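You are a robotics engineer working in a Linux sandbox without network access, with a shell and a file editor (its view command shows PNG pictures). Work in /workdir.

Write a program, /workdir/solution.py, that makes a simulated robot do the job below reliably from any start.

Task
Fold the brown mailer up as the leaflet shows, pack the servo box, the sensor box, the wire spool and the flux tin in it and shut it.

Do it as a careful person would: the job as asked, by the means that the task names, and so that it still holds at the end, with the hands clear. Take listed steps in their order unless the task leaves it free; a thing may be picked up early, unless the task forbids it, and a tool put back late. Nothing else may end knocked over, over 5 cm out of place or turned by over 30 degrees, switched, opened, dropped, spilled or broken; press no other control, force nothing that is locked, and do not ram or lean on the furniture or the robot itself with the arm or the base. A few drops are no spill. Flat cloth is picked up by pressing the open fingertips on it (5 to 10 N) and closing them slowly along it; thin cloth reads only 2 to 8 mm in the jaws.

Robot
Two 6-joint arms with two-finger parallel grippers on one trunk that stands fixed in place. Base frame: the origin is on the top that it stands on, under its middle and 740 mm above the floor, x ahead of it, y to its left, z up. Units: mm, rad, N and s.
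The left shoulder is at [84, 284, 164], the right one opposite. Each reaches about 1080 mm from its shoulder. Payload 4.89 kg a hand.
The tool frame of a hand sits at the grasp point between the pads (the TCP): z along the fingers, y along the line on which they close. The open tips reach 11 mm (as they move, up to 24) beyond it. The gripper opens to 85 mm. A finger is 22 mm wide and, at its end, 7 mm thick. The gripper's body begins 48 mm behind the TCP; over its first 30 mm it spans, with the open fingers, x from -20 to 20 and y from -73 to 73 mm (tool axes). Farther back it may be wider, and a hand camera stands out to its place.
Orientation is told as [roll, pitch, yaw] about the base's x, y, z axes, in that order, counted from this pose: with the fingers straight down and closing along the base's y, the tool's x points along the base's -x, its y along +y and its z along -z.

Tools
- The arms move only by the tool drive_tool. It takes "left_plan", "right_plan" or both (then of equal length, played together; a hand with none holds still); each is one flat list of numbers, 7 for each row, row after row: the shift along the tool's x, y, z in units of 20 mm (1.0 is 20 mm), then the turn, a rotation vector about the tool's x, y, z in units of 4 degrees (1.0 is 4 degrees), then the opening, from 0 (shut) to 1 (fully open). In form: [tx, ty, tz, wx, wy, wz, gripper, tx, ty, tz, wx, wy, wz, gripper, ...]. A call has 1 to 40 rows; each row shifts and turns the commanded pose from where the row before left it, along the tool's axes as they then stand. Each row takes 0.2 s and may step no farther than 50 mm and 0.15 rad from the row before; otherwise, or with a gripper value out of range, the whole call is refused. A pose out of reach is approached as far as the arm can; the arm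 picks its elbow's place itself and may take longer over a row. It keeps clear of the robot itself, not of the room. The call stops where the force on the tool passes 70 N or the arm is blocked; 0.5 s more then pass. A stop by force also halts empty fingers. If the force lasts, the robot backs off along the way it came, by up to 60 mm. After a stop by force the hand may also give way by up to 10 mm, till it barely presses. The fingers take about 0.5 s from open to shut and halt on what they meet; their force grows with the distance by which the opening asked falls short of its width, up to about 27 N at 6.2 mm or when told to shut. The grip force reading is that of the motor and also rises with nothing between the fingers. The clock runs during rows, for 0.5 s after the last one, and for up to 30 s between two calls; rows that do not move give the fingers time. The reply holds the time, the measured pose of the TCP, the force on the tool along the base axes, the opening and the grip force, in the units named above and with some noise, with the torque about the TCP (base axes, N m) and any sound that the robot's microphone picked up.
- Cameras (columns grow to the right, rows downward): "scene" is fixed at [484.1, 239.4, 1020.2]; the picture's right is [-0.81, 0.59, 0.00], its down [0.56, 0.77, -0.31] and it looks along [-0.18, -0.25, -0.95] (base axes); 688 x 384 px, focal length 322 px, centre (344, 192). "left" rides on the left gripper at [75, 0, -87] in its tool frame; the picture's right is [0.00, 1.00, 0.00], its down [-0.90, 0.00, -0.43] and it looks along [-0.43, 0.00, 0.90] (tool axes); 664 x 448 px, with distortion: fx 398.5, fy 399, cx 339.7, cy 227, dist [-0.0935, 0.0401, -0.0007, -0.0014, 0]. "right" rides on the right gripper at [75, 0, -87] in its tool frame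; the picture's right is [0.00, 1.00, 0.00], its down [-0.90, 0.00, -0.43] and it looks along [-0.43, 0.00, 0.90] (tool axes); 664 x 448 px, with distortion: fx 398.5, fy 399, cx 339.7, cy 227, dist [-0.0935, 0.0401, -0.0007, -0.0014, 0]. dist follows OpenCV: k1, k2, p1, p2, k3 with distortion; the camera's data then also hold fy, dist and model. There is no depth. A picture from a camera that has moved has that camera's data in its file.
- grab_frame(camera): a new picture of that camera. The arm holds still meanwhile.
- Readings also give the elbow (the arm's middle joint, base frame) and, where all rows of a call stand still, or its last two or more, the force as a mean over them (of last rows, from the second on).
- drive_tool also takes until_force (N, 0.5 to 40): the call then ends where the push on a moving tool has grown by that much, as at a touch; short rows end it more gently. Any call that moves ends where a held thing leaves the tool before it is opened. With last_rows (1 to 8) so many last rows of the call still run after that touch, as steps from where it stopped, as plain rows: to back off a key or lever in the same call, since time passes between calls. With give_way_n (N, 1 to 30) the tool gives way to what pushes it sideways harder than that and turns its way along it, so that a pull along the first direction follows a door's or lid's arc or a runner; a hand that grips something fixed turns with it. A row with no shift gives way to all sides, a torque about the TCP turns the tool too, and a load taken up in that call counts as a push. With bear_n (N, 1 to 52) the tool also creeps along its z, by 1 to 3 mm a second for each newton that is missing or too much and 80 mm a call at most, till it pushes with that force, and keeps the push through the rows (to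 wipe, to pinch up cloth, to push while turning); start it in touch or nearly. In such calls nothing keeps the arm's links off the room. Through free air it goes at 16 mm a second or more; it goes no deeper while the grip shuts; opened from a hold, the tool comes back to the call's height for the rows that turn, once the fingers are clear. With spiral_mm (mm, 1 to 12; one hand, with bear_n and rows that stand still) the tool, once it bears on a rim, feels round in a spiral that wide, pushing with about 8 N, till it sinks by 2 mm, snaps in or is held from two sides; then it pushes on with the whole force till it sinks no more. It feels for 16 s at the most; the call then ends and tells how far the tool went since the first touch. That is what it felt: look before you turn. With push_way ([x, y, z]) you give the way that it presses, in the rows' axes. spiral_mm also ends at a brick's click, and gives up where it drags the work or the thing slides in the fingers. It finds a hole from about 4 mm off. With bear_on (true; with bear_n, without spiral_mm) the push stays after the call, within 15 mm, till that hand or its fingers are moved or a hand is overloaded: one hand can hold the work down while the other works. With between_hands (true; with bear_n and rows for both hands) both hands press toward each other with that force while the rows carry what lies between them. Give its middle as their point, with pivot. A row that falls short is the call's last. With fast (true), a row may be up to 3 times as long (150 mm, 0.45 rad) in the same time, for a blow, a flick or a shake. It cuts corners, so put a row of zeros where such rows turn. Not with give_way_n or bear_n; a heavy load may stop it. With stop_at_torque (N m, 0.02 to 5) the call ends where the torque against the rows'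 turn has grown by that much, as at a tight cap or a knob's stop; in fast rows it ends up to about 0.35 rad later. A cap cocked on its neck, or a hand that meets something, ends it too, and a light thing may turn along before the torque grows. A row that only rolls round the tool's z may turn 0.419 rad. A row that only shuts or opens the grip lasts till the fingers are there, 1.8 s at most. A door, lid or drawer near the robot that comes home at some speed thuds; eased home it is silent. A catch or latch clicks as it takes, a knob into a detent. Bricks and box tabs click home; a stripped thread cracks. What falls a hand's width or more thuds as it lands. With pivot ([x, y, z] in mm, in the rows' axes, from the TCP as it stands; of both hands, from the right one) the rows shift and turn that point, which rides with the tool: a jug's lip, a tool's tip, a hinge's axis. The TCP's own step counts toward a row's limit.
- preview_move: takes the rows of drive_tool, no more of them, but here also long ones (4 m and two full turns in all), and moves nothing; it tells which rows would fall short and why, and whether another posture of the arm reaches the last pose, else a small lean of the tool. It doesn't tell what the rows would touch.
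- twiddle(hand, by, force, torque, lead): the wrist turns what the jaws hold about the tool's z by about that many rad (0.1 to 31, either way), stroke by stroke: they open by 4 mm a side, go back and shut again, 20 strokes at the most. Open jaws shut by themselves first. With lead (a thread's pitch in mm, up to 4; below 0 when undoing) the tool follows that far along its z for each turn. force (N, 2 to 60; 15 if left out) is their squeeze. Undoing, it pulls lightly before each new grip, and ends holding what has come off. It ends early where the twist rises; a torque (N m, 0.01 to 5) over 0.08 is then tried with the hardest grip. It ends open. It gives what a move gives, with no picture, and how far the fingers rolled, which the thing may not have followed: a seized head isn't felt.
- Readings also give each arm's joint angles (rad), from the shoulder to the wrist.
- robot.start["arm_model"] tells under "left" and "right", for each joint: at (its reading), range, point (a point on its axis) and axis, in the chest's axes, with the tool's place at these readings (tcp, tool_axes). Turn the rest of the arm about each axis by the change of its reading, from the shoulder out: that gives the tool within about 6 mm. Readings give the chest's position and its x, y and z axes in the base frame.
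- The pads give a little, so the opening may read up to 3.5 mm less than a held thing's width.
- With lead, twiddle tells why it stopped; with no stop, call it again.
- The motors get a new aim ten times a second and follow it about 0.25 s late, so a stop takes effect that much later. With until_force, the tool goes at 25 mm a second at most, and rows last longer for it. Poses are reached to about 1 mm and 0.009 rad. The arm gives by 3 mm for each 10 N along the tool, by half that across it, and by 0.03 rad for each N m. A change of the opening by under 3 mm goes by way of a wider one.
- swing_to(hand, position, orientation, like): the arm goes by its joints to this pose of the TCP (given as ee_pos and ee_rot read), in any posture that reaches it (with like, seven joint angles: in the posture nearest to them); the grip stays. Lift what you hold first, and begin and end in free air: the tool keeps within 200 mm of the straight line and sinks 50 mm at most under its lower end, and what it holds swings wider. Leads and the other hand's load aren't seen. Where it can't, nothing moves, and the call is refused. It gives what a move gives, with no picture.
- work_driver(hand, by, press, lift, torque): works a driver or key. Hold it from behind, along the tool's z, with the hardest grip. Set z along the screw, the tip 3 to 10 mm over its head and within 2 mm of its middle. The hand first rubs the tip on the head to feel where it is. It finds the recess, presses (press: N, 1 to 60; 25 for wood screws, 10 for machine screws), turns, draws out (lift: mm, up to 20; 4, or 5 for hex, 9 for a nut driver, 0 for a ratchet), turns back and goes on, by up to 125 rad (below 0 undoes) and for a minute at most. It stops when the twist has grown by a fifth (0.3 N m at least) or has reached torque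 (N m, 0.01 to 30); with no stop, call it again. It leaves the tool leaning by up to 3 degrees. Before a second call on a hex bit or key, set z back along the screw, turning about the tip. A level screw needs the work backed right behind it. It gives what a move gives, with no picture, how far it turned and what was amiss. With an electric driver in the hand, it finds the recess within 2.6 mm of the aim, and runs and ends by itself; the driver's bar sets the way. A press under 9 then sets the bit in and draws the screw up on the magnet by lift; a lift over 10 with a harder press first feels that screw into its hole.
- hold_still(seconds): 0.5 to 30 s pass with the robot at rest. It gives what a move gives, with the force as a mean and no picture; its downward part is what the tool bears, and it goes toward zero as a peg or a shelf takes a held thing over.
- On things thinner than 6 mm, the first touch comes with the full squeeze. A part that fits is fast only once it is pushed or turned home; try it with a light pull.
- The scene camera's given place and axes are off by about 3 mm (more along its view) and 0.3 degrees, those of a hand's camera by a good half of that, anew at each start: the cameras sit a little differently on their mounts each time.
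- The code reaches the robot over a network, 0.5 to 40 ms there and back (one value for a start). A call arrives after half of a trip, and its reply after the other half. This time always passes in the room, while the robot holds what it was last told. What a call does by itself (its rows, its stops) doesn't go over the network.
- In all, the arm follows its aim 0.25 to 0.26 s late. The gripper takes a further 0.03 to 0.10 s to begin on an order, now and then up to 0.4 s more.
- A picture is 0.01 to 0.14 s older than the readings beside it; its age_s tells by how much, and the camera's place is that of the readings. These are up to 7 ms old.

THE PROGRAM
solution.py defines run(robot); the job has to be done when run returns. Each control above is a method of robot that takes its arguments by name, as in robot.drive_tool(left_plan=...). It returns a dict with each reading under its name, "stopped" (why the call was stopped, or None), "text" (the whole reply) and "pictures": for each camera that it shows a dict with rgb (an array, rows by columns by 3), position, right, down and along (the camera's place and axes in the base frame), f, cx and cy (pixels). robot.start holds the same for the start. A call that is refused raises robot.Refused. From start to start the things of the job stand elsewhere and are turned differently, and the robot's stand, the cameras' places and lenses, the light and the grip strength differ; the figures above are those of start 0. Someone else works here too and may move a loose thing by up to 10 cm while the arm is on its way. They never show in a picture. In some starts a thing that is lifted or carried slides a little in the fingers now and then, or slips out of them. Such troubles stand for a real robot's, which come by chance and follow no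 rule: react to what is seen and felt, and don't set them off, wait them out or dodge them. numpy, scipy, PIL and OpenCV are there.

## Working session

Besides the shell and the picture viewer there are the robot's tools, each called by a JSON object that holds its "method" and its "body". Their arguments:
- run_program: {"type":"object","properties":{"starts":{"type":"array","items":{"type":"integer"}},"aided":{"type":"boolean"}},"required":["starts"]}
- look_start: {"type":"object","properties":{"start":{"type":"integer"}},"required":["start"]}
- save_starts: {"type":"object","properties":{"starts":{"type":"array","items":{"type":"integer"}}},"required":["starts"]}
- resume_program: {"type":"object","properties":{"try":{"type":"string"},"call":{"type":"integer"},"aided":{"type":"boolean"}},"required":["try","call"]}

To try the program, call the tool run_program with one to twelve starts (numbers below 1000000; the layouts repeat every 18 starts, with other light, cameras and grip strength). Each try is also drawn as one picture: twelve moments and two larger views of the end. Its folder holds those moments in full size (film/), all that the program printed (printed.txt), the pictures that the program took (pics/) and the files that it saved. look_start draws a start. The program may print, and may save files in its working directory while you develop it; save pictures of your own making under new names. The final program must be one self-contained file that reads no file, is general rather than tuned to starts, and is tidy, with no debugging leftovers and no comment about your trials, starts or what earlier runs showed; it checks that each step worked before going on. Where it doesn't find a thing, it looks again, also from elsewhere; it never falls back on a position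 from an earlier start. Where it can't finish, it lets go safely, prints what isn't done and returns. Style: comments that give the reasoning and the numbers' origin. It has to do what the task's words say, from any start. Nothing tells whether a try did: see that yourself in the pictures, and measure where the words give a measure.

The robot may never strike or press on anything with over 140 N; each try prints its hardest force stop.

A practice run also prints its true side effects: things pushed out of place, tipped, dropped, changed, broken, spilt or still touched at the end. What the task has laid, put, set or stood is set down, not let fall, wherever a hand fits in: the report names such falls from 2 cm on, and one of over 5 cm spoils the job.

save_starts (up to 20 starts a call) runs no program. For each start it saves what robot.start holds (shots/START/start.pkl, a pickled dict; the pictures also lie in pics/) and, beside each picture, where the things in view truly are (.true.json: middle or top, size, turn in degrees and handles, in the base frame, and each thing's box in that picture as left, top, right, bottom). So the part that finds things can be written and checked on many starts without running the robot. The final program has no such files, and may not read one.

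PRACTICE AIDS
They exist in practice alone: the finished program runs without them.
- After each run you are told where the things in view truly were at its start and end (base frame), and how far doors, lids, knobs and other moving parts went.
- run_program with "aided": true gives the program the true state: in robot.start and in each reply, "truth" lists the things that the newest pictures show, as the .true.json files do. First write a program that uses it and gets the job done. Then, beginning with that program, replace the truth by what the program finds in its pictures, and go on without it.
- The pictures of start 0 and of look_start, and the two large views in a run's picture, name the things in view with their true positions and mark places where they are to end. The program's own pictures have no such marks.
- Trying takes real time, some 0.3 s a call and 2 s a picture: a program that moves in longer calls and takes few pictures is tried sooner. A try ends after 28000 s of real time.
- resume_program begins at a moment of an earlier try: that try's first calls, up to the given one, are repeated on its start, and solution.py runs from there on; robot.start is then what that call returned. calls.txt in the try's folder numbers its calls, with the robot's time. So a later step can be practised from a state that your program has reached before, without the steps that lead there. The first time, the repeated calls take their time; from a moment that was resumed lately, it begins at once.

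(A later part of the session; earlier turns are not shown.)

```bash
cd /workdir; cat src/10_math.py src/20_arm.py src/40_plan.py
```

```text
import collections
import contextlib
import copy
import functools
import itertools
import re

import cv2
import numpy as np
from scipy import ndimage
from scipy.sparse import csr_matrix
from scipy.sparse.csgraph import dijkstra
from scipy.spatial.transform import Rotation

# Units: mm, N, s; angles of hinges and tool leans in degrees, all others in rad.
EX, EY, EZ = np.eye(3)
HANDS = ("left", "right")
OTHER = {"left": "right", "right": "left"}
TOOL_DOWN = np.diag([-1.0, 1.0, -1.0])  # the tool's axes at roll = pitch = yaw = 0


class Trouble(Exception):
    """A step cannot be done, or did not work."""
    caution = 0.0  # by how much the gaps to the robot's own parts are to grow for the next try


class Cramped(Trouble):
    """The robot will not bring an arm so close to its own parts."""
    caution = 5.0


class NoWay(Trouble):
    """No way was found that keeps all the due gaps."""
    caution = -4.0


class Surprise(Trouble):
    """Something is not where it was when a step was planned."""


def unit(v):
    v = np.asarray(v, float)
    return v / np.linalg.norm(v, axis=-1, keepdims=True)


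def length(v):
    return np.sqrt(np.einsum("...i,...i", v, v))


def turn(axis, degrees):
    return Rotation.from_rotvec(np.asarray(axis, float) * np.radians(degrees)).as_matrix()


def heading(degrees):
    return np.array([np.cos(np.radians(degrees)), np.sin(np.radians(degrees)), 0.0])


def wrap(degrees, period=360.0):
    return (degrees + period / 2) % period - period / 2


def tool_axes(camera_side, lean=0.0, lean_side=0.0):
    """Axes of a tool that points down with its camera toward one heading, and whose
    wrist is then leant by so many degrees toward another."""
    x = heading(camera_side)
    upright = np.column_stack([x, np.cross(-EZ, x), -EZ])
    return turn(np.cross(EZ, heading(lean_side)), lean) @ upright


# ---------------------------------------------------------------------------- the arms
# Link lengths and joint ranges are those of robot.start["arm_model"]. The left arm is
# the right one's mirror image, so the formulas are written for the right one.
ARM_BASE = np.array([60.0, -420.0, 164.0])
UPPER_ARM, FOREARM, SIDE_STEP, WRIST_STEP, WRIST_TO_TCP = 425.0, 392.0, 134.0, 100.0, 242.0
JOINT_RANGE = np.array([[-2.967, 2.967], [-1.658, 1.954], [0.035, 2.862],
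                        [-1.151, 4.764], [-2.967, 2.967], [-3.054, 3.054]])
MIRROR = {"right": np.ones(3), "left": np.array([1.0, -1.0, 1.0])}
FULL_OPENING, FOOT_RADIUS = 85.0, 75.0


def _arm_plane(q1):
    zero = np.zeros_like(q1)
    return (np.stack([np.cos(q1), np.sin(q1), zero], -1),
            np.stack([-np.sin(q1), np.cos(q1), zero], -1))


def _dot(a, b):
    return np.einsum("...i,...i", a, b)


def inverse_kinematics(hand, p, R):
    """Joint angles (elbow up) for arrays of TCP poses, and the slack that is left to the
    nearest joint stop or stretched posture (rad; below 0 if the pose is out of reach)."""
    m = MIRROR[hand]
    x, z = R[..., 0] * m, R[..., 2] * m
    w = p * m - WRIST_TO_TCP * z - ARM_BASE
    radius = np.hypot(w[..., 0], w[..., 1])
    q1 = np.arctan2(w[..., 1], w[..., 0]) - np.arcsin(SIDE_STEP / np.maximum(radius, 140))
    out, side = _arm_plane(q1)
    q5 = np.arccos(np.clip(_dot(z, side), -1, 1))
    pitch = np.arctan2(-_dot(z, out), -z[..., 2])
    step = out * np.cos(pitch)[..., None] - EZ * np.sin(pitch)[..., None]
    q6 = np.arctan2(_dot(x, np.cross(step, z)), -_dot(x, step))
    a, b = _dot(w - WRIST_STEP * step, out), (w - WRIST_STEP * step)[..., 2]
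    cos3 = (a * a + b * b - UPPER_ARM ** 2 - FOREARM ** 2) / (2 * UPPER_ARM * FOREARM)
    q3 = np.arccos(np.clip(cos3, -1, 1))
    q2 = np.arctan2(a, b) - np.arctan2(FOREARM * np.sin(q3), UPPER_ARM + FOREARM * np.cos(q3))
    q = np.stack([q1, q2, q3, q2 + q3 - pitch, q5, q6], -1)
    return q, np.minimum(joint_slack(q), (radius - 175) / 100)


def joint_slack(q):
    stops = np.minimum(q - JOINT_RANGE[:, 0], JOINT_RANGE[:, 1] - q).min(-1) - 0.06
    # With a straight elbow or wrist small tool steps need fast joints.
    singular = np.minimum(q[..., 2] - 0.4, 1.2 - np.abs(q[..., 4] - np.pi / 2))
    return np.minimum(stops, singular)


# The links are wrapped in balls: (link, place along it from 0 to 1, radius).
LINK_BALLS = ([("foot", t, 72) for t in (0.15, 0.55, 1)] + [("shoulder", t, 64) for t in (0.5, 1.1)]
              + [("upper", t, 52) for t in np.linspace(0.15, 0.85, 6)]
              + [("elbow", t, 60) for t in (-0.1, 0.45, 0.9)]
              + [("fore", t, 42) for t in np.linspace(0.15, 0.87, 7)]
              + [("wrist1", t, 45) for t in (-0.12, 0.45, 1)]
              + [("wrist2", t, 45) for t in (-0.25, 0.4, 1)]
              + [("flange", t, 44) for t in (-0.15, 0.5)])
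LINK_RADII = np.array([r for _, _, r in LINK_BALLS], float)
LINK_NAMES = np.array([name for name, _, _ in LINK_BALLS])
LINK_ENDS = {"foot": (0, 1), "shoulder": (1, 2), "upper": (2, 3), "elbow": (3, 4), "fore": (4, 5),
             "wrist1": (5, 6), "wrist2": (6, 7), "flange": (7, 8)}
LINK_WEIGHTS = np.array([(1 - t) * np.eye(9)[LINK_ENDS[name][0]] + t * np.eye(9)[LINK_ENDS[name][1]]
                         for name, t, _ in LINK_BALLS])
LOW_LINKS = np.isin(LINK_NAMES, ("foot", "shoulder", "upper"))
FIXED_LINKS = LINK_NAMES == "foot"
WRIST_LINKS = np.isin(LINK_NAMES, ("wrist1", "wrist2", "flange"))


def forward_kinematics(hand, q):
    """TCP position, tool axes and the centres of the link balls for arrays of joint angles."""
    q1, q2, q3, q4, q5, q6 = (q[..., i, None] for i in range(6))
    out, side = _arm_plane(q[..., 0])
    pitch = q2 + q3 - q4
    step = out * np.cos(pitch) - EZ * np.sin(pitch)
    z = side * np.cos(q5) - (out * np.sin(pitch) + EZ * np.cos(pitch)) * np.sin(q5)
    x = np.cross(step, z) * np.sin(q6) - step * np.cos(q6)
    base = ARM_BASE + 0 * out
    shoulder = base + 138 * side
    upper_end = shoulder + UPPER_ARM * (out * np.sin(q2) + EZ * np.cos(q2))
    elbow = upper_end - 131 * side
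    wrist1 = elbow + FOREARM * (out * np.sin(q2 + q3) + EZ * np.cos(q2 + q3))
    wrist2 = wrist1 + 127 * side
    wrist3 = wrist2 + WRIST_STEP * step
    balls = LINK_WEIGHTS @ np.stack([base * [1, 1, 0], base, shoulder, upper_end, elbow, wrist1, wrist2, wrist3,
                                     wrist3 + 100 * z], -2)
    m = MIRROR[hand]
    x, z, p = x * m, z * m, (wrist3 + WRIST_TO_TCP * z) * m
    return p, np.stack([x, np.cross(z, x), z], -1), balls * m


def tip_reach(opening):
    """How far the fingertips stand beyond the TCP: they swing on links 57 mm long, from
    11 mm when open to 24 mm when shut."""
    return 10.9 + (np.sqrt(57.15 ** 2 - (opening / 2 - 4.9) ** 2) - 43.04) * 0.942


PAD_BALLS = 12  # the first balls of the gripper are its pads, which are meant to touch things


@functools.lru_cache(64)
def gripper_balls(opening):
    """Centres (tool axes) and radii of balls that wrap the gripper and its camera."""
    y, e = opening / 2, tip_reach(opening)
    swing = 0.8 * (1 - opening / FULL_OPENING)
    knuckle = np.array([0, 30.6 + 31.5 * np.cos(swing), -84 + 28 * np.sin(swing), 14])
    heel = np.array([0, y + 24, e - 58, 13])
    finger = [(x, y + dy, e - back, r) for dy, back, r in ((3, 4.5, 4.5), (7, 15, 7), (7, 30, 8))
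              for x in (r - 11, 11 - r)]
    finger += [(0, y + 15, e - 47, 13.5), heel, (heel + knuckle) / 2, knuckle]
    finger += [(x, (y + 21) / 2, (e - 122) / 2, 12) for x in (-8, 8)] + [(0, 22, -84, 20)]
    balls = [(x, s * across, z, r) for x, across, z, r in finger for s in (-1, 1)]
    balls += [(0, 0, -68, 18), (0, 0, -120, 41), (0, 0, -160, 42), (-40, 0, -92, 21), (-40, 0, -112, 21),
              (80, 0, -92, 23), (52, 0, -112, 15)]
    balls = np.array(balls, float)
    return balls[:, :3], balls[:, 3]


@functools.lru_cache(64)
def rough_gripper_balls(opening):
    """A few bigger balls, for first siftings."""
    y = opening / 2
    balls = np.array([(0, s * across, z, r) for s in (-1, 1) for across, z, r in ((y + 5, -8, 13), (y / 2 + 32, -58, 20))]
                     + [(0, 0, -115, 43), (0, 0, -160, 42), (-38, 0, -102, 23), (80, 0, -92, 23)], float)
    return balls[:, :3], balls[:, 3]


def place_gripper(p, R, opening, rough=False):
    centres, radii = (rough_gripper_balls if rough else gripper_balls)(opening)
    return p[..., None, :] + centres @ np.swapaxes(R, -1, -2), radii


def ball_gap(a, ra, b, rb):
    """Least gap between two sets of balls (their leading dimensions broadcast)."""
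    # One product gives all the squared distances: (a, a.a, 1) times (-2b, 1, b.b).
    left, right = np.ones(a.shape[:-1] + (5,), np.float32), np.ones(b.shape[:-2] + (5, b.shape[-2]), np.float32)
    left[..., :3], left[..., 3] = a, _dot(a, a)
    right[..., :3, :], right[..., 4, :] = -2 * np.swapaxes(b, -1, -2), _dot(b, b)
    gaps = (left.reshape(-1, 5) @ right).reshape(a.shape[:-1] + rb.shape) if b.ndim == 2 else left @ right
    gaps = np.sqrt(np.abs(gaps, out=gaps), out=gaps).reshape(gaps.shape[:-2] + (len(ra) * len(rb),))
    gaps -= (ra[:, None] + rb).astype(np.float32).ravel()
    return gaps.min(-1).astype(float)


# ---------------------------------------------------------------------------- keeping clear
# Gaps to be kept (mm). The robot stops an arm short of its own parts, so these need more
# room than the contact alone would.
ROOM_GAP, CARD_GAP, SELF_GAP, HANDS_GAP = 15.0, 3.0, 28.0, 14.0

CEILING = 930.0  # the arms stay below the scene camera where it hangs over the table

# The camera mast between the arms: a foot and a bracket (balls), and a pole that leans backward.
MAST_FOOT = np.array([(0, 0, 20, 54), (0, 0, 60, 40), (-60, 0, 95, 32), (-20, 0, 95, 32), (25, 0, 95, 32)], float)
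POLE_START, POLE_WAY, POLE_RADIUS = np.array([-12.0, 0, 110]), unit([-0.245, 0, 1]), 22.0
# The part of an arm that cannot make way for the other one.
SHOULDER = np.array([(*ARM_BASE[:2], 40, FOOT_RADIUS), (*ARM_BASE, 95)])
# The robot counts the pole as deeper toward the back than it looks, and these links as thicker.
POLE_DEPTH, LINK_MARGINS = 7.0, 12.0 * (LINK_NAMES == "wrist1")


def mast_gap(centres, radii):
    offset = centres - POLE_START
    offset = offset - np.maximum(offset @ POLE_WAY, 0)[..., None] * POLE_WAY
    pole = length(offset - offset[..., :1].clip(-POLE_DEPTH, 0) * EX) - POLE_RADIUS - radii
    return np.minimum(pole.min(-1), ball_gap(centres, radii, MAST_FOOT[:, :3], MAST_FOOT[:, 3]))


def shoulder_block(points):
    """From 0 to 1: how far some points stand in the circle that a shoulder sweeps (216 mm wide of its axis,
    100 mm above the table). An arm cannot turn past them."""
    high = points[points[:, 2] > 85]
    nearest = np.hypot(high[:, 0] - ARM_BASE[0], np.abs(high[:, 1]) + ARM_BASE[1]).min(initial=np.inf)
    return np.clip((240 - nearest) / 15, 0, 1)


class Room:
    """The table top, the walls, and the things that stand on the table, all as slabs."""

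    def __init__(self, table, walls, things):
        self.table, self.walls, self.things = table, walls, things
        self.caution = 0.0  # added to the gaps to the robot's own parts, which the robot itself watches too
        self.turn_limit = {hand: self._turn_limit(hand) for hand in HANDS}

    def _turn_limit(self, hand):
        """The angle at which an arm that turns inward would meet something with its shoulder. It cannot get beyond."""
        q, shoulder = np.outer(np.arange(0, 3.1, 0.03), np.eye(6)[0]), LINK_NAMES == "shoulder"
        gaps = slab_gap(self.things, forward_kinematics(hand, q)[2][:, shoulder], LINK_RADII[shoulder])
        return q[gaps < ROOM_GAP / 2, 0].min(initial=np.inf)

    def on_table(self, points):
        """How far points lie inside the table's edges."""
        return (self.table.offsets - ((points - self.table.origin) @ self.table.axes[:, :2]) @ self.table.normals.T).min(-1)

    def card_slack(self, points):
        """By how much arrays of the mailer's rim points keep more than the due gap to what stands about.
        Flat card passes under the feet of the mast and the arms."""
        radii = np.full(points.shape[-2], ROOM_GAP * 0.8)
        slack = slab_gap(self.walls + self.things, points, radii)
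        raised = points.reshape(-1, len(radii), 3)[0, :, 2] > 2 * CARD
        if not raised.any():
            return slack
        points, radii = points[..., raised, :], radii[raised]
        feet = np.hypot(points[..., 0] - ARM_BASE[0], np.abs(points[..., 1]) + ARM_BASE[1]) - FOOT_RADIUS - radii
        return np.minimum.reduce([slack, feet.min(-1), mast_gap(points, radii)])

    def arm_slack(self, hand, q, opening, rough=False):
        """By how much arrays of postures keep more than the due gaps to the room and to the
        arm's own links (mm); also their balls, those of the gripper first."""
        p, R, links = forward_kinematics(hand, q)
        grip, grip_radii = place_gripper(p, R, opening, rough)
        balls, radii = np.concatenate([grip, links], -2), np.r_[grip_radii, LINK_RADII]
        none = np.zeros(len(grip_radii), bool)
        moving, low, far = ~np.r_[none, FIXED_LINKS], np.r_[none, LOW_LINKS], np.r_[~none, WRIST_LINKS]
        moving_balls, moving_radii, self_gap = balls[..., moving, :], radii[moving], SELF_GAP + self.caution
        slack = np.minimum.reduce([
            slab_gap(self.walls, moving_balls, moving_radii) - ROOM_GAP,
            slab_gap(self.things, moving_balls, moving_radii) - ROOM_GAP / 2,
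            (moving_balls[..., 2] - moving_radii)[..., 4 if rough else PAD_BALLS:].min(-1) - CARD_GAP,
            mast_gap(moving_balls, moving_radii + np.r_[none, LINK_MARGINS][moving]) - ROOM_GAP - self.caution,
            ball_gap(moving_balls, moving_radii, SHOULDER[:, :3] * MIRROR[OTHER[hand]], SHOULDER[:, 3]) - self_gap,
            ball_gap(balls[..., far, :], radii[far], balls[..., low, :], radii[low]) - self_gap,
            CEILING - (moving_balls[..., 2] + moving_radii).max(-1),
            np.where(q[..., 0] > self.turn_limit[hand], 200 * (self.turn_limit[hand] - q[..., 0]), np.inf),
            100 * joint_slack(q)])
        return slack, balls, radii

    def pose_slack(self, hand, p, R, opening, rough=False):
        q, reach = inverse_kinematics(hand, p, R)
        slack, balls, radii = self.arm_slack(hand, q, opening, rough)
        return np.minimum(slack, 100 * reach), q, balls, radii


# Roughly how far (mm) the outermost part moves when each joint turns by 1 rad.
JOINT_SWEEP = np.array([700.0, 750, 550, 300, 260, 110])


def joint_line(a, b, spacing):
    steps = int(np.ceil(length((b - a) * JOINT_SWEEP) / spacing)) + 1
    return a + np.linspace(0, 1, steps + 1)[:, None] * (b - a)


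class Route:
    """The search for postures from start to goal, joined by straight lines in joint space, along which slack_of stays positive."""

    def __init__(self, hand, start, goal, slack_of):
        self.hand, self.ends, self.slack_of = hand, np.array([start, goal]), slack_of
        self.end_slack, self.rng = np.minimum(slack_of(self.ends) - 1, 0), np.random.default_rng(0)

    def free(self, q):
        """An end that is in a tight spot may be left or entered as long as it gets no tighter."""
        near = length((q[..., None, :] - self.ends) * JOINT_SWEEP) < 150
        return self.slack_of(q) >= (near * self.end_slack).min(-1)

    def clear(self, a, b):
        line = joint_line(a, b, 14)
        return self.free(line[::6]).all() and self.free(line).all()

    def near_postures(self, count, spread):
        """Random postures above and beside the straight way."""
        rng, (start, goal) = self.rng, self.ends
        p, R, _ = forward_kinematics(self.hand, start + rng.uniform(-0.3, 1.3, (count, 1)).clip(0, 1) * (goal - start))
        p = p + rng.normal(size=(count, 3)) * 60 * spread + EZ * rng.uniform(0, 200, (count, 1))
        R = Rotation.from_rotvec(rng.normal(size=(count, 3)) * 0.15 * spread).as_matrix() @ R
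        q, reach = inverse_kinematics(self.hand, p, R)
        return q[reach > 0]

    def far_postures(self, count):
        """Random postures of any stretch, with the hand more or less downward."""
        low, high = self.ends.min(0) - [0.7, 0, 0, 0, 0, 1.5], self.ends.max(0) + [0.7, 0, 0, 0, 0, 1.5]
        low[1:5], high[1:5] = [-1.3, 0.5, -1.0, 0.7], [0.9, 2.7, 1.0, 2.45]
        q = self.rng.uniform(low, high, (count, 6))
        q[:, 3] += q[:, 1] + q[:, 2]
        return q[joint_slack(q) > 0]

    def by_stopovers(self):
        """A lazy road map: the shortest chain of stopovers is tried, and its blocked legs are struck out."""
        q = self.near_postures(120, 1.0)
        nodes, tried = np.vstack([self.ends, q[self.slack_of(q) > 5]]), set()
        cost = length((nodes[:, None] - nodes) * JOINT_SWEEP) + 60
        for _ in range(120):
            before = dijkstra(cost, indices=1, return_predecessors=True)[1]
            if before[0] < 0:
                break
            chain = [0]
            while chain[-1] != 1:
                chain.append(before[chain[-1]])
            for i, j in zip(chain, chain[1:]):
                if (i, j) not in tried and not self.clear(nodes[i], nodes[j]):
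                    cost[i, j] = cost[j, i] = 0
                    break
                tried.add((i, j))
            else:
                return list(nodes[chain])
        return None

    def by_trees(self):
        """A tree of paths grows from each end toward random postures, till the two can be joined."""
        def nearest(tree, q):
            distances = length((q[:, None] - np.array([path[-1] for path in tree])) * JOINT_SWEEP)
            return [tree[i] for i in distances.argmin(1)], distances.min(1)

        trees = [[end] for end in self.ends[:1]], [[end] for end in self.ends[1:]]
        for side in (0, 1) * 25:
            aims = np.vstack([self.near_postures(20, 2.0), self.far_postures(25)])
            paths, distances = nearest(trees[side], aims)
            tips = np.array([path[-1] for path in paths])
            lines = tips[:, None] + np.arange(1, 21)[:, None] * ((aims - tips) * 14 / distances[:, None])[:, None]
            steps = np.cumprod(self.free(lines), axis=1).sum(1)
            grown = [path + [line[count - 2]] for path, line, count in zip(paths, lines, steps) if count > 3]
            trees[side].extend(grown)
            others, distances = nearest(trees[1 - side], np.array([path[-1] for path in grown]).reshape(-1, 6))
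            for i in np.argsort(distances)[:8]:
                if self.clear(grown[i][-1], others[i][-1]):
                    return self.straightened((grown[i] + others[i][::-1])[::1 - 2 * side])
        return None

    def straightened(self, path):
        if len(path) < 3:
            return path
        last = next((k for k in range(len(path) - 1, 1, -1) if self.clear(path[0], path[k])), 1)
        return path[:1] + self.straightened(path[last:])


def find_path(hand, start, goal, slack_of, detours=True):
    route = Route(hand, start, goal, slack_of)
    if route.clear(start, goal):
        return [start, goal]
    return (route.by_stopovers() or route.by_trees()) if detours else None
```

```bash
cd /workdir; cat src/50_robot.py src/65_places.py src/70_bench.py
```

```text
# ---------------------------------------------------------------------------- driving
class Arms:
    """The robot's controls in terms of poses in the base frame.

    drive_tool's rows step on from the pose last commanded, not from the measured one, so
    that pose is kept here; its distance from the measured one is what loads a contact."""

    def __init__(self, robot):
        self.robot, self.reply, self.clicks = robot, robot.start, 0
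        self.carrying = None  # the hand that has one of the things to pack
        self.aim = {hand: self.pose(hand) for hand in HANDS}
        self.opening = {hand: min(self.width(hand), FULL_OPENING) for hand in HANDS}

    def pose(self, hand):
        R = Rotation.from_euler("xyz", self.reply[hand + "_ee_rot"]).as_matrix() @ TOOL_DOWN
        return np.array(self.reply[hand + "_ee_pos"], float), R

    def joints(self, hand):
        return np.delete(self.reply[hand + "_joint angles"], 2)  # the third of the seven is a dummy

    def width(self, hand):
        return self.reply[hand + "_gripper_width"]

    def force(self, hand):
        return np.array(self.reply.get(hand + "_mean force", self.reply[hand + "_force"]), float)

    def balls(self, hand):
        p, R, links = forward_kinematics(hand, self.joints(hand))
        grip, radii = place_gripper(p, R, min(self.width(hand), FULL_OPENING))
        return np.vstack([grip, links]), np.r_[radii, LINK_RADII]

    def drive(self, hand, poses, opening=None, step=45.0, rest=0, **options):
        """Go through the poses in straight lines, in rows of at most step mm, then stand
        for so many rows. Returns whether a touch that was asked for ended the move."""
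        if opening is not None:
            self.opening[hand] = float(np.clip(opening, 0, FULL_OPENING))
        aims = self._row_aims(self.aim[hand], poses, step)
        aims += [aims[-1] if aims else self.aim[hand]] * rest
        while aims:
            batch = aims[:40]
            self.reply = self.robot.drive_tool(**self._plan(hand, batch), **options)
            self.aim[hand], stopped = batch[-1], self.reply["stopped"]
            self.clicks += self.reply["text"].count("click")
            # A leaning tool gives by up to 0.5 mm for each newton.
            if not stopped and length(self.pose(hand)[0] - self.aim[hand][0]) < 15 + 0.5 * length(self.force(hand)):
                aims = aims[40:]
                continue
            other, other_aim = OTHER[hand], self.aim[OTHER[hand]]
            self.aim.update({h: self.pose(h) for h in (HANDS if stopped else [hand])})
            touched = stopped and "as much as was asked" in stopped
            harmless = stopped and "left the tool" in stopped and not self.carrying
            # A stop makes both arms settle where they are, which takes the push off a holding hand.
            if (touched or harmless) and length(other_aim[0] - self.aim[other][0]) > 2:
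                self.drive(other, [other_aim], step=3)
            if touched:
                return True
            if not harmless:
                raise Trouble(f"the {hand} arm was stopped: {stopped}") if stopped else Cramped(f"the {hand} arm fell short")
            # Card that springs off the fingers is taken for a dropped thing: go on from there.
            row = re.search(r"row (\d+)", stopped)
            aims = self._row_aims(self.aim[hand], aims[(int(row[1]) if row else len(batch)) - 1:], max(step, 8))
        return False

    def _plan(self, hand, aims):
        rows, grip = [], self.opening[hand] / FULL_OPENING
        for (p, R), (q, Q) in zip([self.aim[hand]] + aims, aims):
            rows += [*(R.T @ (q - p) / 20), *(Rotation.from_matrix(R.T @ Q).as_rotvec(degrees=True) / 4), grip]
        return {hand + "_plan": [float(x) for x in rows]}

    def vet(self, hand, poses):
        """Ask the robot beforehand, so that no move is broken off halfway."""
        if "fall short" in self.robot.preview_move(**self._plan(hand, poses))["text"]:
            raise Cramped(f"the {hand} arm would fall short")

    @staticmethod
    def _row_aims(start, poses, step):
        aims = [start]
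        for q, Q in poses:
            p, R = aims[-1]
            twist = Rotation.from_matrix(R.T @ Q).as_rotvec()
            # Rows may be 50 mm and 0.15 rad long; slow rows also turn slowly.
            count = int(np.ceil(max(length(q - p) / step, length(twist) / min(0.14, 0.03 + step / 100), 1e-6)))
            aims += [(p + t * (q - p), R @ Rotation.from_rotvec(t * twist).as_matrix()) for t in np.arange(1, count + 1) / count]
        return aims[1:]

    def guarded(self, hand, poses, newtons, **options):
        """Drive, but never push harder than this."""
        if self.drive(hand, poses, until_force=newtons, **options):
            raise Trouble(f"the {hand} hand met more than {newtons} N")

    def shift(self, hand, by, **options):
        p, R = self.aim[hand]
        return self.drive(hand, [(p + by, R)], **options)

    def follow(self, hand, path, opening=None, step=45.0, rest=0):
        """Drive along a path of postures."""
        poses = []
        for a, b in zip(path, path[1:]):
            p, R, _ = forward_kinematics(hand, joint_line(a, b, 5))
            turned = Rotation.from_matrix(np.swapaxes(R[:-1], 1, 2) @ R[1:]).magnitude()
            rows = np.r_[0, np.cumsum(np.maximum(length(np.diff(p, axis=0)) / (0.88 * step), turned / 0.12))]
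            marks = np.searchsorted(rows, np.linspace(0, rows[-1], int(rows[-1]) + 2)[1:] - 1e-9)
            poses += [(p[i], R[i]) for i in marks]
        self.drive(hand, poses, opening, step, rest)

    def wait(self, seconds):
        while seconds >= 0.5:
            self.reply = self.robot.hold_still(seconds=min(seconds, 30.0))
            self.clicks += self.reply["text"].count("click")
            seconds -= 30.0

    def picture(self, camera):
        return self.robot.grab_frame(camera=camera)["pictures"][camera]

# ---------------------------------------------------------------------------- choosing a place
GRID = np.array([28.0, 28.0, 15.0])  # steps in x, y and yaw
SWEEP = np.array([1.0, 1.0, 2.0])  # mm that count for one of each


def roominess(room, place):
    """A merit for keeping the mailer away from the table's edges, and from the mast and the arms' feet, where little can be done with it."""
    feet = np.hypot(place[0] - ARM_BASE[0], abs(place[1]) + ARM_BASE[1])
    return np.minimum([feet - 310, length(place[:2]) - 250, 2 * (room.on_table(place * [1, 1, 0]) - 150)], 0).sum() / 35


class Places:
    """The places on a grid round the present one to which the mailer can be slid over the table."""

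    def __init__(self, room, mailer, grips, holding=None):
        # Fingertips that only press on the card can shift it a little way, and cannot turn it.
        turns, grid = (range(24), GRID) if grips[0].clamps else ([0], GRID / 2)
        cells = np.array(list(itertools.product(range(-19, 20), range(-19, 20), turns)))
        places = mailer.place + cells * grid
        rims = rim_points(mailer.folds)
        # From a tight spot the mailer may be taken anywhere that is no tighter.
        least = min(0, room.card_slack(mailer.origin + rims @ mailer.axes.T))
        free = room.on_table(places * [1, 1, 0]) >= min(75, room.on_table(mailer.origin))
        for some in (rims[::12], rims):
            chunks = np.array_split(places[free], free.sum() * len(some) // 20000 + 1)
            free[free] = np.concatenate([room.card_slack(placed(chunk, some)[0]) for chunk in chunks]) >= least - 0.01
        cells, self.places = cells[free], places[free]
        index = np.full((41, 41, 24), -1)
        index[tuple(cells.T)] = np.arange(len(cells))
        self.start = index[0, 0, 0]
        steps = np.array([step for step in itertools.product((-1, 0, 1), repeat=3) if step > (0, 0, 0)])
        neighbours = index[tuple(((cells[:, None] + steps) % index.shape).T)].T
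        first, step = np.nonzero(neighbours >= 0)
        second, legs = neighbours[first, step], length(steps * grid * SWEEP)[step]
        self.costs, self.ways = np.full(len(cells), np.inf), {}
        for hand, grip in itertools.product(HANDS, grips):
            if self._slack(room, hand, grip, mailer.place[None], slice(None), False)[0].min() < 0:
                continue
            slack, q = self._slack(room, hand, grip, self.places, [1], True)
            slack = slack.min(1)
            slack[self.start] = max(slack[self.start], 1)
            good = (np.minimum(slack[first], slack[second]) > 0) & (np.abs(q[first, 0] - q[second, 0]).max(1) < 1)
            weights = legs * (1 - comfort(np.maximum(slack[second], 1)))
            graph = csr_matrix((weights[good], (first[good], second[good])), (len(cells),) * 2)
            costs, before = dijkstra(graph, False, self.start, return_predecessors=True)
            costs += 100 * grip.cost + (0 if holding == (hand, grip) else 250)
            self.ways.update({i: (hand, grip, before) for i in np.flatnonzero(costs < self.costs)})
            self.costs = np.minimum(self.costs, costs)

    @staticmethod
    def _slack(room, hand, grip, places, keys, rough):
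        p, axes = placed(places, grip.p[keys])
        return room.pose_slack(hand, p, axes[:, None] @ grip.R[keys], grip.opening, rough)[:2]

    def best(self, merit_at, good_enough, tries=150):
        """The (merit, hand, grip, chain of places) that leads to a place of high merit, or None.
        Places are sampled, near ones first, and later more and more around the best so far."""
        rng, best, untried = np.random.default_rng(0), None, np.isfinite(self.costs)
        for attempt in range(4 * tries):
            if not untried.any() or (best and (best[0] > good_enough or attempt > tries)):
                break
            weights = untried / (self.costs + 100) ** 2
            if best and attempt % 2:
                offsets = self.places - self.places[best[1]]
                offsets[:, 2] = wrap(offsets[:, 2])
                weights = untried / (length(offsets * SWEEP) + 20) ** 6
            i = rng.choice(len(weights), p=weights / weights.sum())
            untried[i] = False
            merit = merit_at(self.places[i]) - self.costs[i] / 500
            if np.isfinite(merit) and (best is None or merit > best[0]):
                best = merit, i
        if best is None:
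            return None
        hand, grip, before = self.ways[best[1]]
        chain = [best[1]]
        while chain[-1] != self.start:
            chain.append(before[chain[-1]])
        return best[0], hand, grip, self.places[chain[::-1]]



# ---------------------------------------------------------------------------- getting about
LOAD_RADIUS = np.array([42.0])  # round the middle of the pads, enough for any of the things to pack


class Bench:
    """The robot at its table: gets the hands about."""

    def __init__(self, robot):
        self.arms = Arms(robot)
        self.room = self.mailer = self.holding = None

    def slack_function(self, hand, opening, alone=False):
        other = self.arms.balls(OTHER[hand])
        other = [part[-len(LINK_RADII):][FIXED_LINKS] for part in other] if alone else other
        card = list(self.mailer.slabs().values()) if self.mailer else []

        def slack_of(q):
            slack, balls, radii = self.room.arm_slack(hand, q, opening)
            moving = np.r_[np.ones(len(radii) - len(LINK_RADII), bool), ~FIXED_LINKS]
            if self.arms.carrying == hand:
                load = balls[..., :PAD_BALLS, :].mean(-2, keepdims=True)
                slack = np.minimum(slack, slab_gap(card + self.room.things, load, LOAD_RADIUS))
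            return np.minimum.reduce([slack, ball_gap(balls, radii, *other) - HANDS_GAP - 6,
                                      slab_gap(card, balls[..., moving, :], radii[moving]) - 12])
        return slack_of

    def path_to(self, hand, p, R, opening, alone=False, detours=True):
        goal, reach = inverse_kinematics(hand, p, R)
        slack_of = self.slack_function(hand, max(opening, self.arms.opening[hand]), alone)
        if reach < 0 or slack_of(goal) < -12:
            return None
        return find_path(hand, self.arms.joints(hand), goal, slack_of, detours)

    def travel(self, hand, p, R, opening):
        """Take a hand through free air to a pose; the other arm makes way if need be."""
        path = self.path_to(hand, p, R, opening)
        if path is None and not self.holding:
            wanted = self.path_to(hand, p, R, opening, alone=True)
            if wanted:
                line = np.vstack([joint_line(a, b, 90) for a, b in zip(wanted, wanted[1:])])
                self.park(OTHER[hand], self.room.arm_slack(hand, line, opening, rough=True)[1:])
                path = self.path_to(hand, p, R, opening)
        if path is None:
            raise NoWay(f"the {hand} arm has no free way")
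        self.arms.follow(hand, path, opening, rest=2)

    def park(self, hand, *keep_off):
        """Take an arm to the nearest posture that is well clear of some sets of balls."""
        arms = self.arms
        now, opening = arms.joints(hand), arms.opening[hand]
        balls = np.vstack([np.column_stack([b.reshape(-1, 3), np.resize(r, b.size // 3)]) for b, r in keep_off])
        balls = np.vstack([balls, balls + [0, 0, 70, 0]])  # an arm that hangs just over the other one boxes it in
        balls = balls[np.unique(np.round(balls / 25), axis=0, return_index=True)[1]]

        def gap_at(q):
            own, radii = self.room.arm_slack(hand, q, opening, rough=True)[1:]
            moving = length(own - ARM_BASE * MIRROR[hand] * [1, 1, 0.5]) > 125
            return ball_gap(own[moving], radii[moving], balls[:, :3], balls[:, 3])

        if gap_at(now) > 45:
            return
        p, R = arms.aim[hand]
        rng = np.random.default_rng(1)
        upright = tool_axes(np.degrees(np.arctan2(R[1, 0], R[0, 0])))
        p = p + rng.normal(size=(300, 3)) * [200, 200, 0] + EZ * rng.uniform(0, 350, (300, 1))
        q, reach = inverse_kinematics(hand, p, np.array([R, upright] * 150))
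        slack_of = self.slack_function(hand, opening)
        q = q[(reach > 0.05) & (slack_of(q) > 3)]
        gap = np.array([gap_at(posture) for posture in q])
        cost = length((q - now) * JOINT_SWEEP) + 8 * np.maximum(80 - gap, 0) + 15 * np.maximum(20 - slack_of(q), 0)
        for i in [i for i in np.argsort(cost) if gap[i] > HANDS_GAP + 15][:6]:
            path = find_path(hand, now, q[i], slack_of)
            if path:
                return arms.follow(hand, path)
        raise NoWay(f"the {hand} arm cannot make way")

    def clear_away(self, hand, *keep_off):
        """Park an arm; if the other one has it boxed in, that one draws back first."""
        try:
            self.park(hand, *keep_off)
        except Trouble:
            balls, radii = self.arms.balls(hand)
            self.park(OTHER[hand], (balls, radii + 90))
            self.park(hand, *keep_off)

    def swept(self, hand, move):
        return self.room.pose_slack(hand, *self.mailer.to_base(move.p, move.R), move.opening)[2:]
```

```bash
cd /workdir; cat src/74_work.py
```

```text
# ---------------------------------------------------------------------------- working
HOLD_FORCE, DRAG_FORCE = 37.0, 7.0
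ENTRY_FORCE, JAM_FORCE = 8, 32  # a hand that comes in should meet nothing, and no crease takes more than 20 N
DRAG_SHARE, DRAG_STROKE = 0.75, 100.0  # the card follows the fingertips by only this share of their way
DRAG_GRIPS = [hold for hold in ON_FLOOR + ON_LID if hold.cost < 1.5 and abs(hold.p[3, 0] + 18 * hold.R[3, 0, 2]) < 5]
LEANS = (0, 15, -15, 30, -30, 45, -45)
Grasp = collections.namedtuple("Grasp", "merit hand grip opening")


class Worker(Lookout):
    """Carries moves out."""

    def __init__(self, robot):
        super().__init__(robot)
        self.grasp = None  # the last one with which a thing was taken
        self.barred = []  # places to which the mailer could not be slid from the present one

    def press(self, hand, way, newtons, farthest):
        """Go on that way, by so many mm at most, till the hand presses with this force."""
        arms = self.arms
        z = arms.aim[hand][1][:, 2]
        give = 0.15 * (way + z * (z @ way))  # the arm gives 0.3 mm per N along the tool, half that across
        gone = 0.0
        while gone < farthest:
            missing = newtons + arms.force(hand) @ way
            if missing < 0.15 * newtons:
                return
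            step = give * missing if missing < newtons - 3 else way * min(2.5, newtons * give @ way)
            arms.shift(hand, step, step=2, rest=2)
            gone += length(step)
        raise Trouble(f"the {hand} hand met nothing to press on")

    def take_hold(self, hand, hold, *keep_off, newtons=HOLD_FORCE):
        """The other arm first gets clear of the hold and of some more sets of balls."""
        if self.holding == (hand, hold):
            try:
                return self.park(OTHER[hand], *keep_off) if keep_off else None
            except Trouble:
                pass
        self.let_go()
        arms = self.arms
        self.clear_away(OTHER[hand], self.swept(hand, hold), *keep_off)
        self.travel(hand, *hold.poses(self.mailer, entering=True)[0], hold.opening)
        self.glance(hand)
        poses, (p, R) = hold.poses(self.mailer, entering=True), hold.poses(self.mailer)[3]
        arms.vet(hand, poses[1:] + [(p - (0 if hold.clamps else 0.3 * newtons) * EZ, R)])
        arms.drive(hand, poses[1:3], step=25, rest=1)
        arms.drive(hand, poses[3:], step=5, rest=2)
        self.holding = hand, hold
        if not hold.clamps:
            return self.press(hand, -EZ, newtons, 22)
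        arms.drive(hand, [], 0, rest=4)
        if not 1.0 < arms.width(hand) < 14:
            raise Trouble("the fingers missed the card")
        if hold.entry[0] is not hold.p:
            arms.drive(hand, hold.poses(self.mailer)[3:], step=2)
            self.press(hand, -EZ, 7, 6)
            self.mailer = self.mailer.folded({"back": BACK_HELD})

    def let_go(self):
        if self.holding:
            hand, hold = self.holding
            way_out = self.swept(hand, hold)
            if ball_gap(*way_out, *self.arms.balls(OTHER[hand])).min() < HANDS_GAP + 6:
                with contextlib.suppress(Trouble):
                    self.park(OTHER[hand], way_out)
            poses, self.holding = hold.poses(self.mailer), None
            poses = [(p + (self.arms.aim[hand][0] - poses[3][0]) * [1, 1, 0], R) for p, R in poses]
            if hold.clamps:
                self.arms.drive(hand, [], hold.opening, rest=3)
            self.arms.drive(hand, poses[2:3], step=4)
            self.arms.drive(hand, poses[1::-1], step=30)

    def retreat(self):
        """After a step that went wrong, each hand leaves the card along its fingers, the holding one last."""
        arms, card = self.arms, list(self.mailer.slabs().values())
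        for hand in HANDS:
            p, R = arms.aim[hand]
            if not (self.holding and self.holding[0] == hand) and min(slab_gap(card, *arms.balls(hand)), p[2] - 50) < 20:
                with contextlib.suppress(Trouble):
                    if not arms.opening[hand] and arms.width(hand) > 1 and arms.carrying != hand:
                        arms.drive(hand, [], arms.width(hand) + 14, rest=3)
                    arms.drive(hand, [(p + 3 * EZ - 15 * R[:, 2], R)], step=4)
                    arms.drive(hand, [(p + 10 * EZ - 80 * R[:, 2], R)], step=15)
        with contextlib.suppress(Trouble):
            self.let_go()

    def in_mailer(self, hand):
        """A hand's aim in the mailer's frame."""
        p, R = self.arms.aim[hand]
        return self.mailer.from_base(p), self.mailer.axes.T @ R

    def slide(self, hand, grip, chain):
        """Slide the mailer over the table through a chain of places, or drag it a stroke along that."""
        if not grip.clamps:
            chain = chain[np.r_[0, np.cumsum(length(np.diff(chain[:, :2], axis=0)))] < DRAG_STROKE]
            chain = chain[0] + (chain - chain[0]) / DRAG_SHARE
            p, axes = placed(chain, grip.p[[1, 3]])
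            chain = chain[:max(np.cumprod(self.room.pose_slack(hand, p, axes[:, None] @ grip.R[[1, 3]], grip.opening)[0].min(1) > -4).sum(), 2)]
        p, axes = placed(chain, grip.p)
        R, rims = axes @ grip.R[3], placed(chain, rim_points(self.mailer.folds))[0]
        passed = self.room.pose_slack(hand, np.vstack([p[:, 3], p[-1]]), np.vstack([R, R[[-1] * 4]]), grip.opening)[2:]
        self.take_hold(hand, grip, passed, (rims, np.full(rims.shape[1], 10.0)), newtons=DRAG_FORCE)
        p, R = self.in_mailer(hand)
        p, R = placed(chain, p[None])[0][:, 0], axes @ R
        if grip.clamps:
            self.arms.drive(hand, zip(p + EZ, R), step=18)
            self.arms.drive(hand, [(p[-1], R[-1])], rest=1)
            self.mailer = self.mailer.moved(*chain[-1])
        else:
            self.arms.drive(hand, zip(p, R), step=2.5, rest=2)
            self.mailer = self.mailer.moved(*chain[0] + DRAG_SHARE * (chain[-1] - chain[0]))
            self.let_go()
            self.look(place=12.0)

    def grips_to_slide(self):
        """The holds by which the mailer can be slid: first the plainest ones, then all."""
        folds = self.mailer.folds
        if folds["front"] > 70:
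            grips = ON_FRONT + [hold for s in SIDES if latched(folds, s) for hold in ON_DOUBLE_WALL[s]]
        else:
            grips = [grip for grip in DRAG_GRIPS if grip.p[3, 1] < LID_Y or folds["back"] < 5]
        grips = [grip for grip, slack in zip(grips, usable(grips, [folds])) if slack > 0]
        plain = [grip for grip in grips if self.holding and grip is self.holding[1]
                 or grip.cost < 0.7 and (abs(grip.p[3, 0]) < 40 or abs(grip.p[3, 1]) < 10)]
        return [some for some in (plain, grips) if some]

    def make_room(self, task, hands=HANDS, elsewhere=False):
        """Slide the mailer to where the hands are less cramped at a task, and from where they can get it
        away again. Returns whether there was such a place."""
        def merit_at(place):
            if any(length((place - other) * SWEEP) < 80 for other in self.barred + [self.mailer.place] * elsewhere):
                return -np.inf
            return (task.staff(self.room, self.mailer.moved(*place), None, hands) or [-np.inf])[0] + roominess(self.room, place)

        def merit_with_exit(place):
            merit = merit_at(place)
            if np.isfinite(merit) and grips[0].clamps:
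                p, R = self.mailer.moved(*place).to_base(np.array([g.p for g in grips]), np.array([g.R for g in grips]))
                merit += comfort(max(self.room.pose_slack(hand, p, R, 36.0, True)[0].min(1).max() for hand in HANDS) - 8)
            return merit

        for grips in self.grips_to_slide():
            found = Places(self.room, self.mailer, grips, self.holding).best(merit_with_exit, task.ideal - 3)
            if found and found[0] > merit_at(self.mailer.place) + 1:
                self.barred.append(found[3][-1])
                self.slide(*found[1:])
                self.barred.clear()
                return True
        return False

    def prepare(self, task):
        """Bring the hands into place for a task. Returns the working hand and its move."""
        staffing = task.staff(self.room, self.mailer, self.holding)
        if staffing is None:
            raise NoWay("the hands cannot get at the mailer")
        _, hand, move, hold = staffing
        if hold:
            self.take_hold(OTHER[hand], hold)
        else:
            self.let_go()
            self.clear_away(OTHER[hand], self.swept(hand, move))
        self.travel(hand, *move.poses(self.mailer)[0], move.openings[0])
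        self.glance(hand)
        self.arms.vet(hand, move.poses(self.mailer)[1:])
        return hand, move

    def pick(self, hand, move):
        """Start a flat flap by the friction of the fingertips on its rim."""
        arms, mailer = self.arms, self.mailer
        poses = move.poses(mailer)
        (above, R), out = poses[1], mailer.axes @ move.out
        for newtons in move.newtons + np.array([0, 1, 2]):
            arms.drive(hand, poses[1:2], step=25, rest=2)
            # The tips have to bear lightly on the table to meet a rim that is only 3 mm high.
            arms.shift(hand, -EZ * (7.0 + arms.pose(hand)[0][2] - above[2]), step=3, rest=2)
            arms.shift(hand, 0.3 * max(arms.force(hand)[2] - 1.5, 0) * EZ - 6 * out, step=3, rest=2)
            self.press(hand, -out, newtons, 16)
            start = arms.aim[hand][0] * [1, 1, 0] + EZ * (above[2] - 6)
            start, radius = start - out, move.radius - 0.3 * newtons
            angles = np.radians(np.r_[0:6:1.5, 6:move.angle:3, move.angle])
            arms.drive(hand, [(start + radius * ((np.cos(a) - 1) * out + np.sin(a) * EZ), R) for a in angles], rest=15)
            lifted = length(arms.force(hand)) > 1.8
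            arms.drive(hand, poses[3:], step=12)
            if lifted:
                return
        raise Trouble("the flap keeps slipping off the fingertips")

    def push(self, hand, move, dwell=0.0, tilt=0):
        """Push a flap over, hold it there while the crease takes its set, and ease it back. A side flap
        that lies flat is first laid on the fingertips by tilting the mailer."""
        poses = move.poses(self.mailer)
        self.arms.guarded(hand, poses[1:2], ENTRY_FORCE, step=25)
        if tilt:
            holder = self.holding[0]
            level = self.arms.aim[holder]
            self.arms.drive(holder, [self.mailer.to_base(*tilted(*self.in_mailer(holder), tilt))], step=3)
            self.arms.drive(hand, poses[2:3], step=8)
            self.arms.drive(holder, [level], step=3)
        self.arms.guarded(hand, poses[2:move.peak + 1], JAM_FORCE, step=8, rest=1)
        self.arms.wait(dwell)
        self.arms.drive(hand, poses[move.peak + 1:-1], step=12)
        self.arms.drive(hand, poses[-1:], step=30)

    def roll(self, hand, move):
        """Roll a side flap in, squeeze it against the outer wall till its tabs drop into their slots, and press it home.
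        Returns whether they were heard to click."""
        arms, poses = self.arms, move.poses(self.mailer)
        clicks = arms.clicks
        arms.guarded(hand, poses[1:2], ENTRY_FORCE, step=25)
        for opening, keys in itertools.groupby(range(2, move.peak + 1), lambda k: move.openings[k]):
            arms.drive(hand, [poses[k] for k in keys], opening, step=7, rest=1)
        arms.wait(3)
        (first, R), (last, _), rubbed, above, top, away = poses[-6:]
        astride = move.openings[-6]
        arms.drive(hand, [(first, R)], astride, step=5, rest=2)
        # The hand follows the closing fingers, so that the outer one stays on its wall.
        for asked in [*np.arange(astride - 7, 0, -7), 0, 0]:
            width = max(asked, arms.width(hand) - 7, 10)
            arms.drive(hand, [(last + (first - last) * (width - 11) / (astride - 11), R)], asked, rest=2)
        arms.drive(hand, [rubbed], step=2, rest=2)
        if arms.clicks == clicks:
            arms.shift(hand, -4 * EZ, step=2, rest=2)
        # Easing off slowly gives the tabs time to drop.
        for asked in (7, 10.2, ASTRIDE):
            arms.drive(hand, [], asked, rest=3)
        arms.drive(hand, [above], step=20)
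        arms.drive(hand, [top], 0, step=4, rest=2)
        arms.shift(hand, -14 * EZ, step=2, rest=2, until_force=25)
        arms.wait(2)
        arms.drive(hand, [above], step=5)
        arms.drive(hand, [away], step=25)
        return arms.clicks > clicks

    def bend(self, hand, move, dwell):
        """Grip a flap, turn it, and let it go where it comes to rest."""
        arms, poses = self.arms, move.poses(self.mailer)
        arms.drive(hand, poses[1:3], step=20, rest=1)
        arms.drive(hand, [], 0, rest=4)
        arms.drive(hand, poses[3:move.peak + 1], step=6)
        arms.wait(dwell)
        arms.drive(hand, poses[move.peak + 1:-2], step=6)
        arms.drive(hand, [], move.openings[-1], rest=3)
        arms.drive(hand, poses[-2:], step=20)

    def tuck_in(self, hand, move):
        """Swing the lid over, feel the tuck flap in behind the front wall, and press the lid down."""
        arms, poses = self.arms, move.poses(self.mailer)
        arms.guarded(hand, poses[1:2], ENTRY_FORCE, step=25)
        arms.drive(hand, poses[2:-6], step=6, rest=1)
        for deeper in (0, 3, 6):
            entry = [(p + deeper * self.mailer.axes @ [0, 0.85, -0.5], R) for p, R in poses[-7:-4]]
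            arms.drive(hand, entry[:1], step=3, rest=1)
            if not arms.drive(hand, entry[1:], step=3, rest=1, until_force=10):
                break
        arms.drive(hand, poses[-4:-3], step=4, rest=1)
        self._press_lid(hand, poses[-3:-1], poses[-1])

    def try_lid(self, hand, move):
        """Feel whether the lid is right down, which the pictures show poorly. One that is not is pressed."""
        above, near, probe, home = move.poses(self.mailer)
        self.arms.drive(hand, [near], step=20, rest=1)
        proud = self.arms.drive(hand, [probe], step=2, rest=2, until_force=2.5)
        if proud:
            self._press_lid(hand, [home], above)
        else:
            self.arms.drive(hand, [above], step=25)
        return not proud

    def _press_lid(self, hand, poses, away):
        arms = self.arms
        arms.drive(hand, poses + [(poses[-1][0] - 8 * EZ, poses[-1][1])], step=3, rest=2, until_force=18)
        self.press(hand, -EZ, 12, 12)
        arms.wait(12)
        arms.shift(hand, 8 * EZ, step=1.5)
        arms.drive(hand, [away], step=20)

    def best_grasp(self, thing, grips, hands=HANDS):
        """The best Grasp among some grips, or None."""
        near = [other.slab() for other in self.things if other.name != thing.name and other.place is not None]
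        near += [slab for slab in self.mailer.slabs().values() if slab.corners()[:, 2].max() > CARD]
        room, options = copy.copy(self.room), []
        room.things = [self.leaflet]
        for hand, width, spare in itertools.product(hands, {grip[2] for grip in grips}, (20, 9)):
            some = [grip for grip in grips if grip[2] == width]
            p, R = (np.array(part)[:, None] for part in zip(*[thing.gripped(*grip) for grip in some]))
            slack, q, balls, radii = room.pose_slack(hand, p - np.array([0, 30, 65, 100])[:, None] * R[..., 2], R.repeat(4, 1), width + spare)
            merits = (comfort(slack.min(1) + 2) + comfort(3 * (slab_gap(near, balls, radii).min(1) + 3)) + spare / 10
                      - length((q[:, -1] - self.arms.joints(hand)) * JOINT_SWEEP) / 600)
            options += [Grasp(merit - abs(grip[1]) / 15, hand, grip, width + spare) for merit, grip in zip(merits, some) if np.isfinite(merit)]
        return max(options, default=None)

    def pick_up(self, thing, grips, hand):
        """The thing is sought once more from just above it."""
        arms = self.arms
        for _ in range(3):
            grasp, was = self.best_grasp(thing, grips, [hand]), thing.place
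            if grasp is None:
                raise Surprise(f"the {thing.name} is out of this hand's reach")
            p, R = thing.gripped(*grasp.grip)
            self.clear_away(OTHER[hand], self.room.pose_slack(hand, p - np.outer([0, 100], R[:, 2]), np.array([R, R]), grasp.opening)[2:])
            self.travel(hand, p - 100 * R[:, 2], R, grasp.opening)
            if not self.note_things(self.view(hand), [thing]):
                raise Surprise(f"the {thing.name} is gone")
            if length((thing.place - was)[:2]) < 8 and abs(thing.place[2] - was[2]) < 10:
                break
        p, R = thing.gripped(*grasp.grip)
        arms.drive(hand, [(p - 35 * R[:, 2], R)], step=25)
        if arms.drive(hand, [(p, R)], step=5, rest=1, until_force=8):
            raise Surprise(f"a finger came down on the {thing.name}")
        arms.drive(hand, [], 0, rest=4)
        self.grasp, arms.carrying = grasp, hand
        self.check_load(thing)
        arms.drive(hand, [(p + 10 * EZ, R)], step=5)
        arms.drive(hand, [(p + 10 * EZ - 60 * R[:, 2], R)], step=20)

    def set_down(self, thing):
        """Set the thing that a hand carries down at its place on the board or the table."""
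        arms, (_, hand, grip, opening) = self.arms, self.grasp
        p, R = thing.gripped(*grip)
        self.travel(hand, p + 10 * EZ - 75 * R[:, 2], R, 0)
        self.check_load(thing)
        arms.drive(hand, [(p + 28 * EZ, R)], step=15)
        arms.drive(hand, [(p - 8 * EZ, R)], step=3, until_force=3)
        if arms.pose(hand)[0][2] > p[2] + 12:
            arms.shift(hand, 60 * EZ, step=15)
            raise Surprise(f"something is in the way of the {thing.name}")
        arms.carrying = None
        arms.drive(hand, [], opening, rest=3)
        arms.drive(hand, [(p - 100 * R[:, 2], R)], step=15, rest=2)

    def unload(self):
        """Set a carried thing down on whatever lies under it."""
        arms, hand = self.arms, self.arms.carrying
        if hand:
            arms.shift(hand, -EZ * (arms.aim[hand][0][2] - 15), step=5, until_force=3)
            arms.carrying = None
            arms.drive(hand, [], self.grasp.opening, rest=3)
            arms.shift(hand, 80 * EZ, step=15)

    def bring_out(self, thing):
        """A thing close to an arm's foot or to a wall can only be taken by a leaning hand. It is
        moved to a free spot nearby, from which it can be taken upright."""
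        self.note_things(self.view_points(thing.slab().origin + ring(120, 0, 8), (380, 460)), [other for other in self.things if not other.packed])
        for other in self.things:
            if other.place is None:
                self.search(other)
        grasp, rng, best = self.best_grasp(thing, thing.grips(LEANS)), np.random.default_rng(3), (-np.inf, None)
        if grasp is None:
            raise NoWay(f"no hand gets at the {thing.name}")
        about = [other.slab() for other in self.things if other is not thing and other.place is not None]
        about += list(self.mailer.slabs().values())
        for shift in rng.normal(size=(400, 3)) * [1, 1, 0.6] * np.linspace(60, 220, 400)[:, None]:
            moved = copy.copy(thing)
            moved.place = thing.place + shift
            around = moved.place * [1, 1, 0] + ring(42, 0, 8)
            feet = {self.support(point) for point in around}
            if feet in ({0.0}, {BOARD_TOP}) and slab_gap(about, around + 10 * EZ, 0) > 8 and self.room.on_table(around).min() > 20:
                moved.foot = feet.pop()
                grasps = self.best_grasp(moved, [grasp.grip], [grasp.hand]), self.best_grasp(moved, thing.grips())
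                if all(grasps):
                    best = max(best, (sum(g.merit for g in grasps) - length(shift) / 100, moved), key=lambda spot: spot[0])
            if best[0] > -1:
                break
        if best[1] is None:
            raise Trouble(f"there is no free spot for the {thing.name}")
        self.pick_up(thing, [grasp.grip], grasp.hand)
        self.set_down(best[1])
        thing.place, thing.foot = best[1].place, best[1].foot
        self.note_things(self.view(grasp.hand), [thing])

    def check_load(self, thing):
        if abs(self.arms.width(self.grasp.hand) - self.grasp.grip[2]) > 4:
            self.arms.carrying = None
            raise Surprise(f"the {thing.name} is not in the fingers")

    def stow(self, hand, move, thing):
        """Lower a thing till it stands on the floor, and let go of it."""
        arms = self.arms
        while True:
            self.travel(hand, *move.poses(self.mailer)[0], 0)
            self.check_load(thing)
            try:
                view = self.glance(hand)
                break
            except Surprise:
                self.look(place=8.0)
        slid = thing.slide_in(view, *arms.pose(hand))
        poses = [(p - slid * R[:, 0], R) for p, R in move.poses(self.mailer)]
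        arms.drive(hand, poses[1:2], step=20)
        if not arms.drive(hand, poses[2:3], step=5, until_force=4):
            arms.shift(hand, -12 * EZ, step=2, until_force=3)
        if arms.pose(hand)[0][2] > poses[3][0][2] + 12:
            raise Surprise(f"something is in the way of the {thing.name}")
        arms.carrying = None
        arms.drive(hand, [], move.opening, rest=3)
        thing.place, thing.foot = self.spot_for(thing), CARD
        arms.shift(hand, 10 * EZ, step=5)
        arms.drive(hand, poses[:1], step=20, rest=2)
        if not self.note_things(self.view(hand), [thing]):
            with contextlib.suppress(Trouble):  # it was felt to stand on the floor, so it is there unless it shows elsewhere
                self.search(thing)
```

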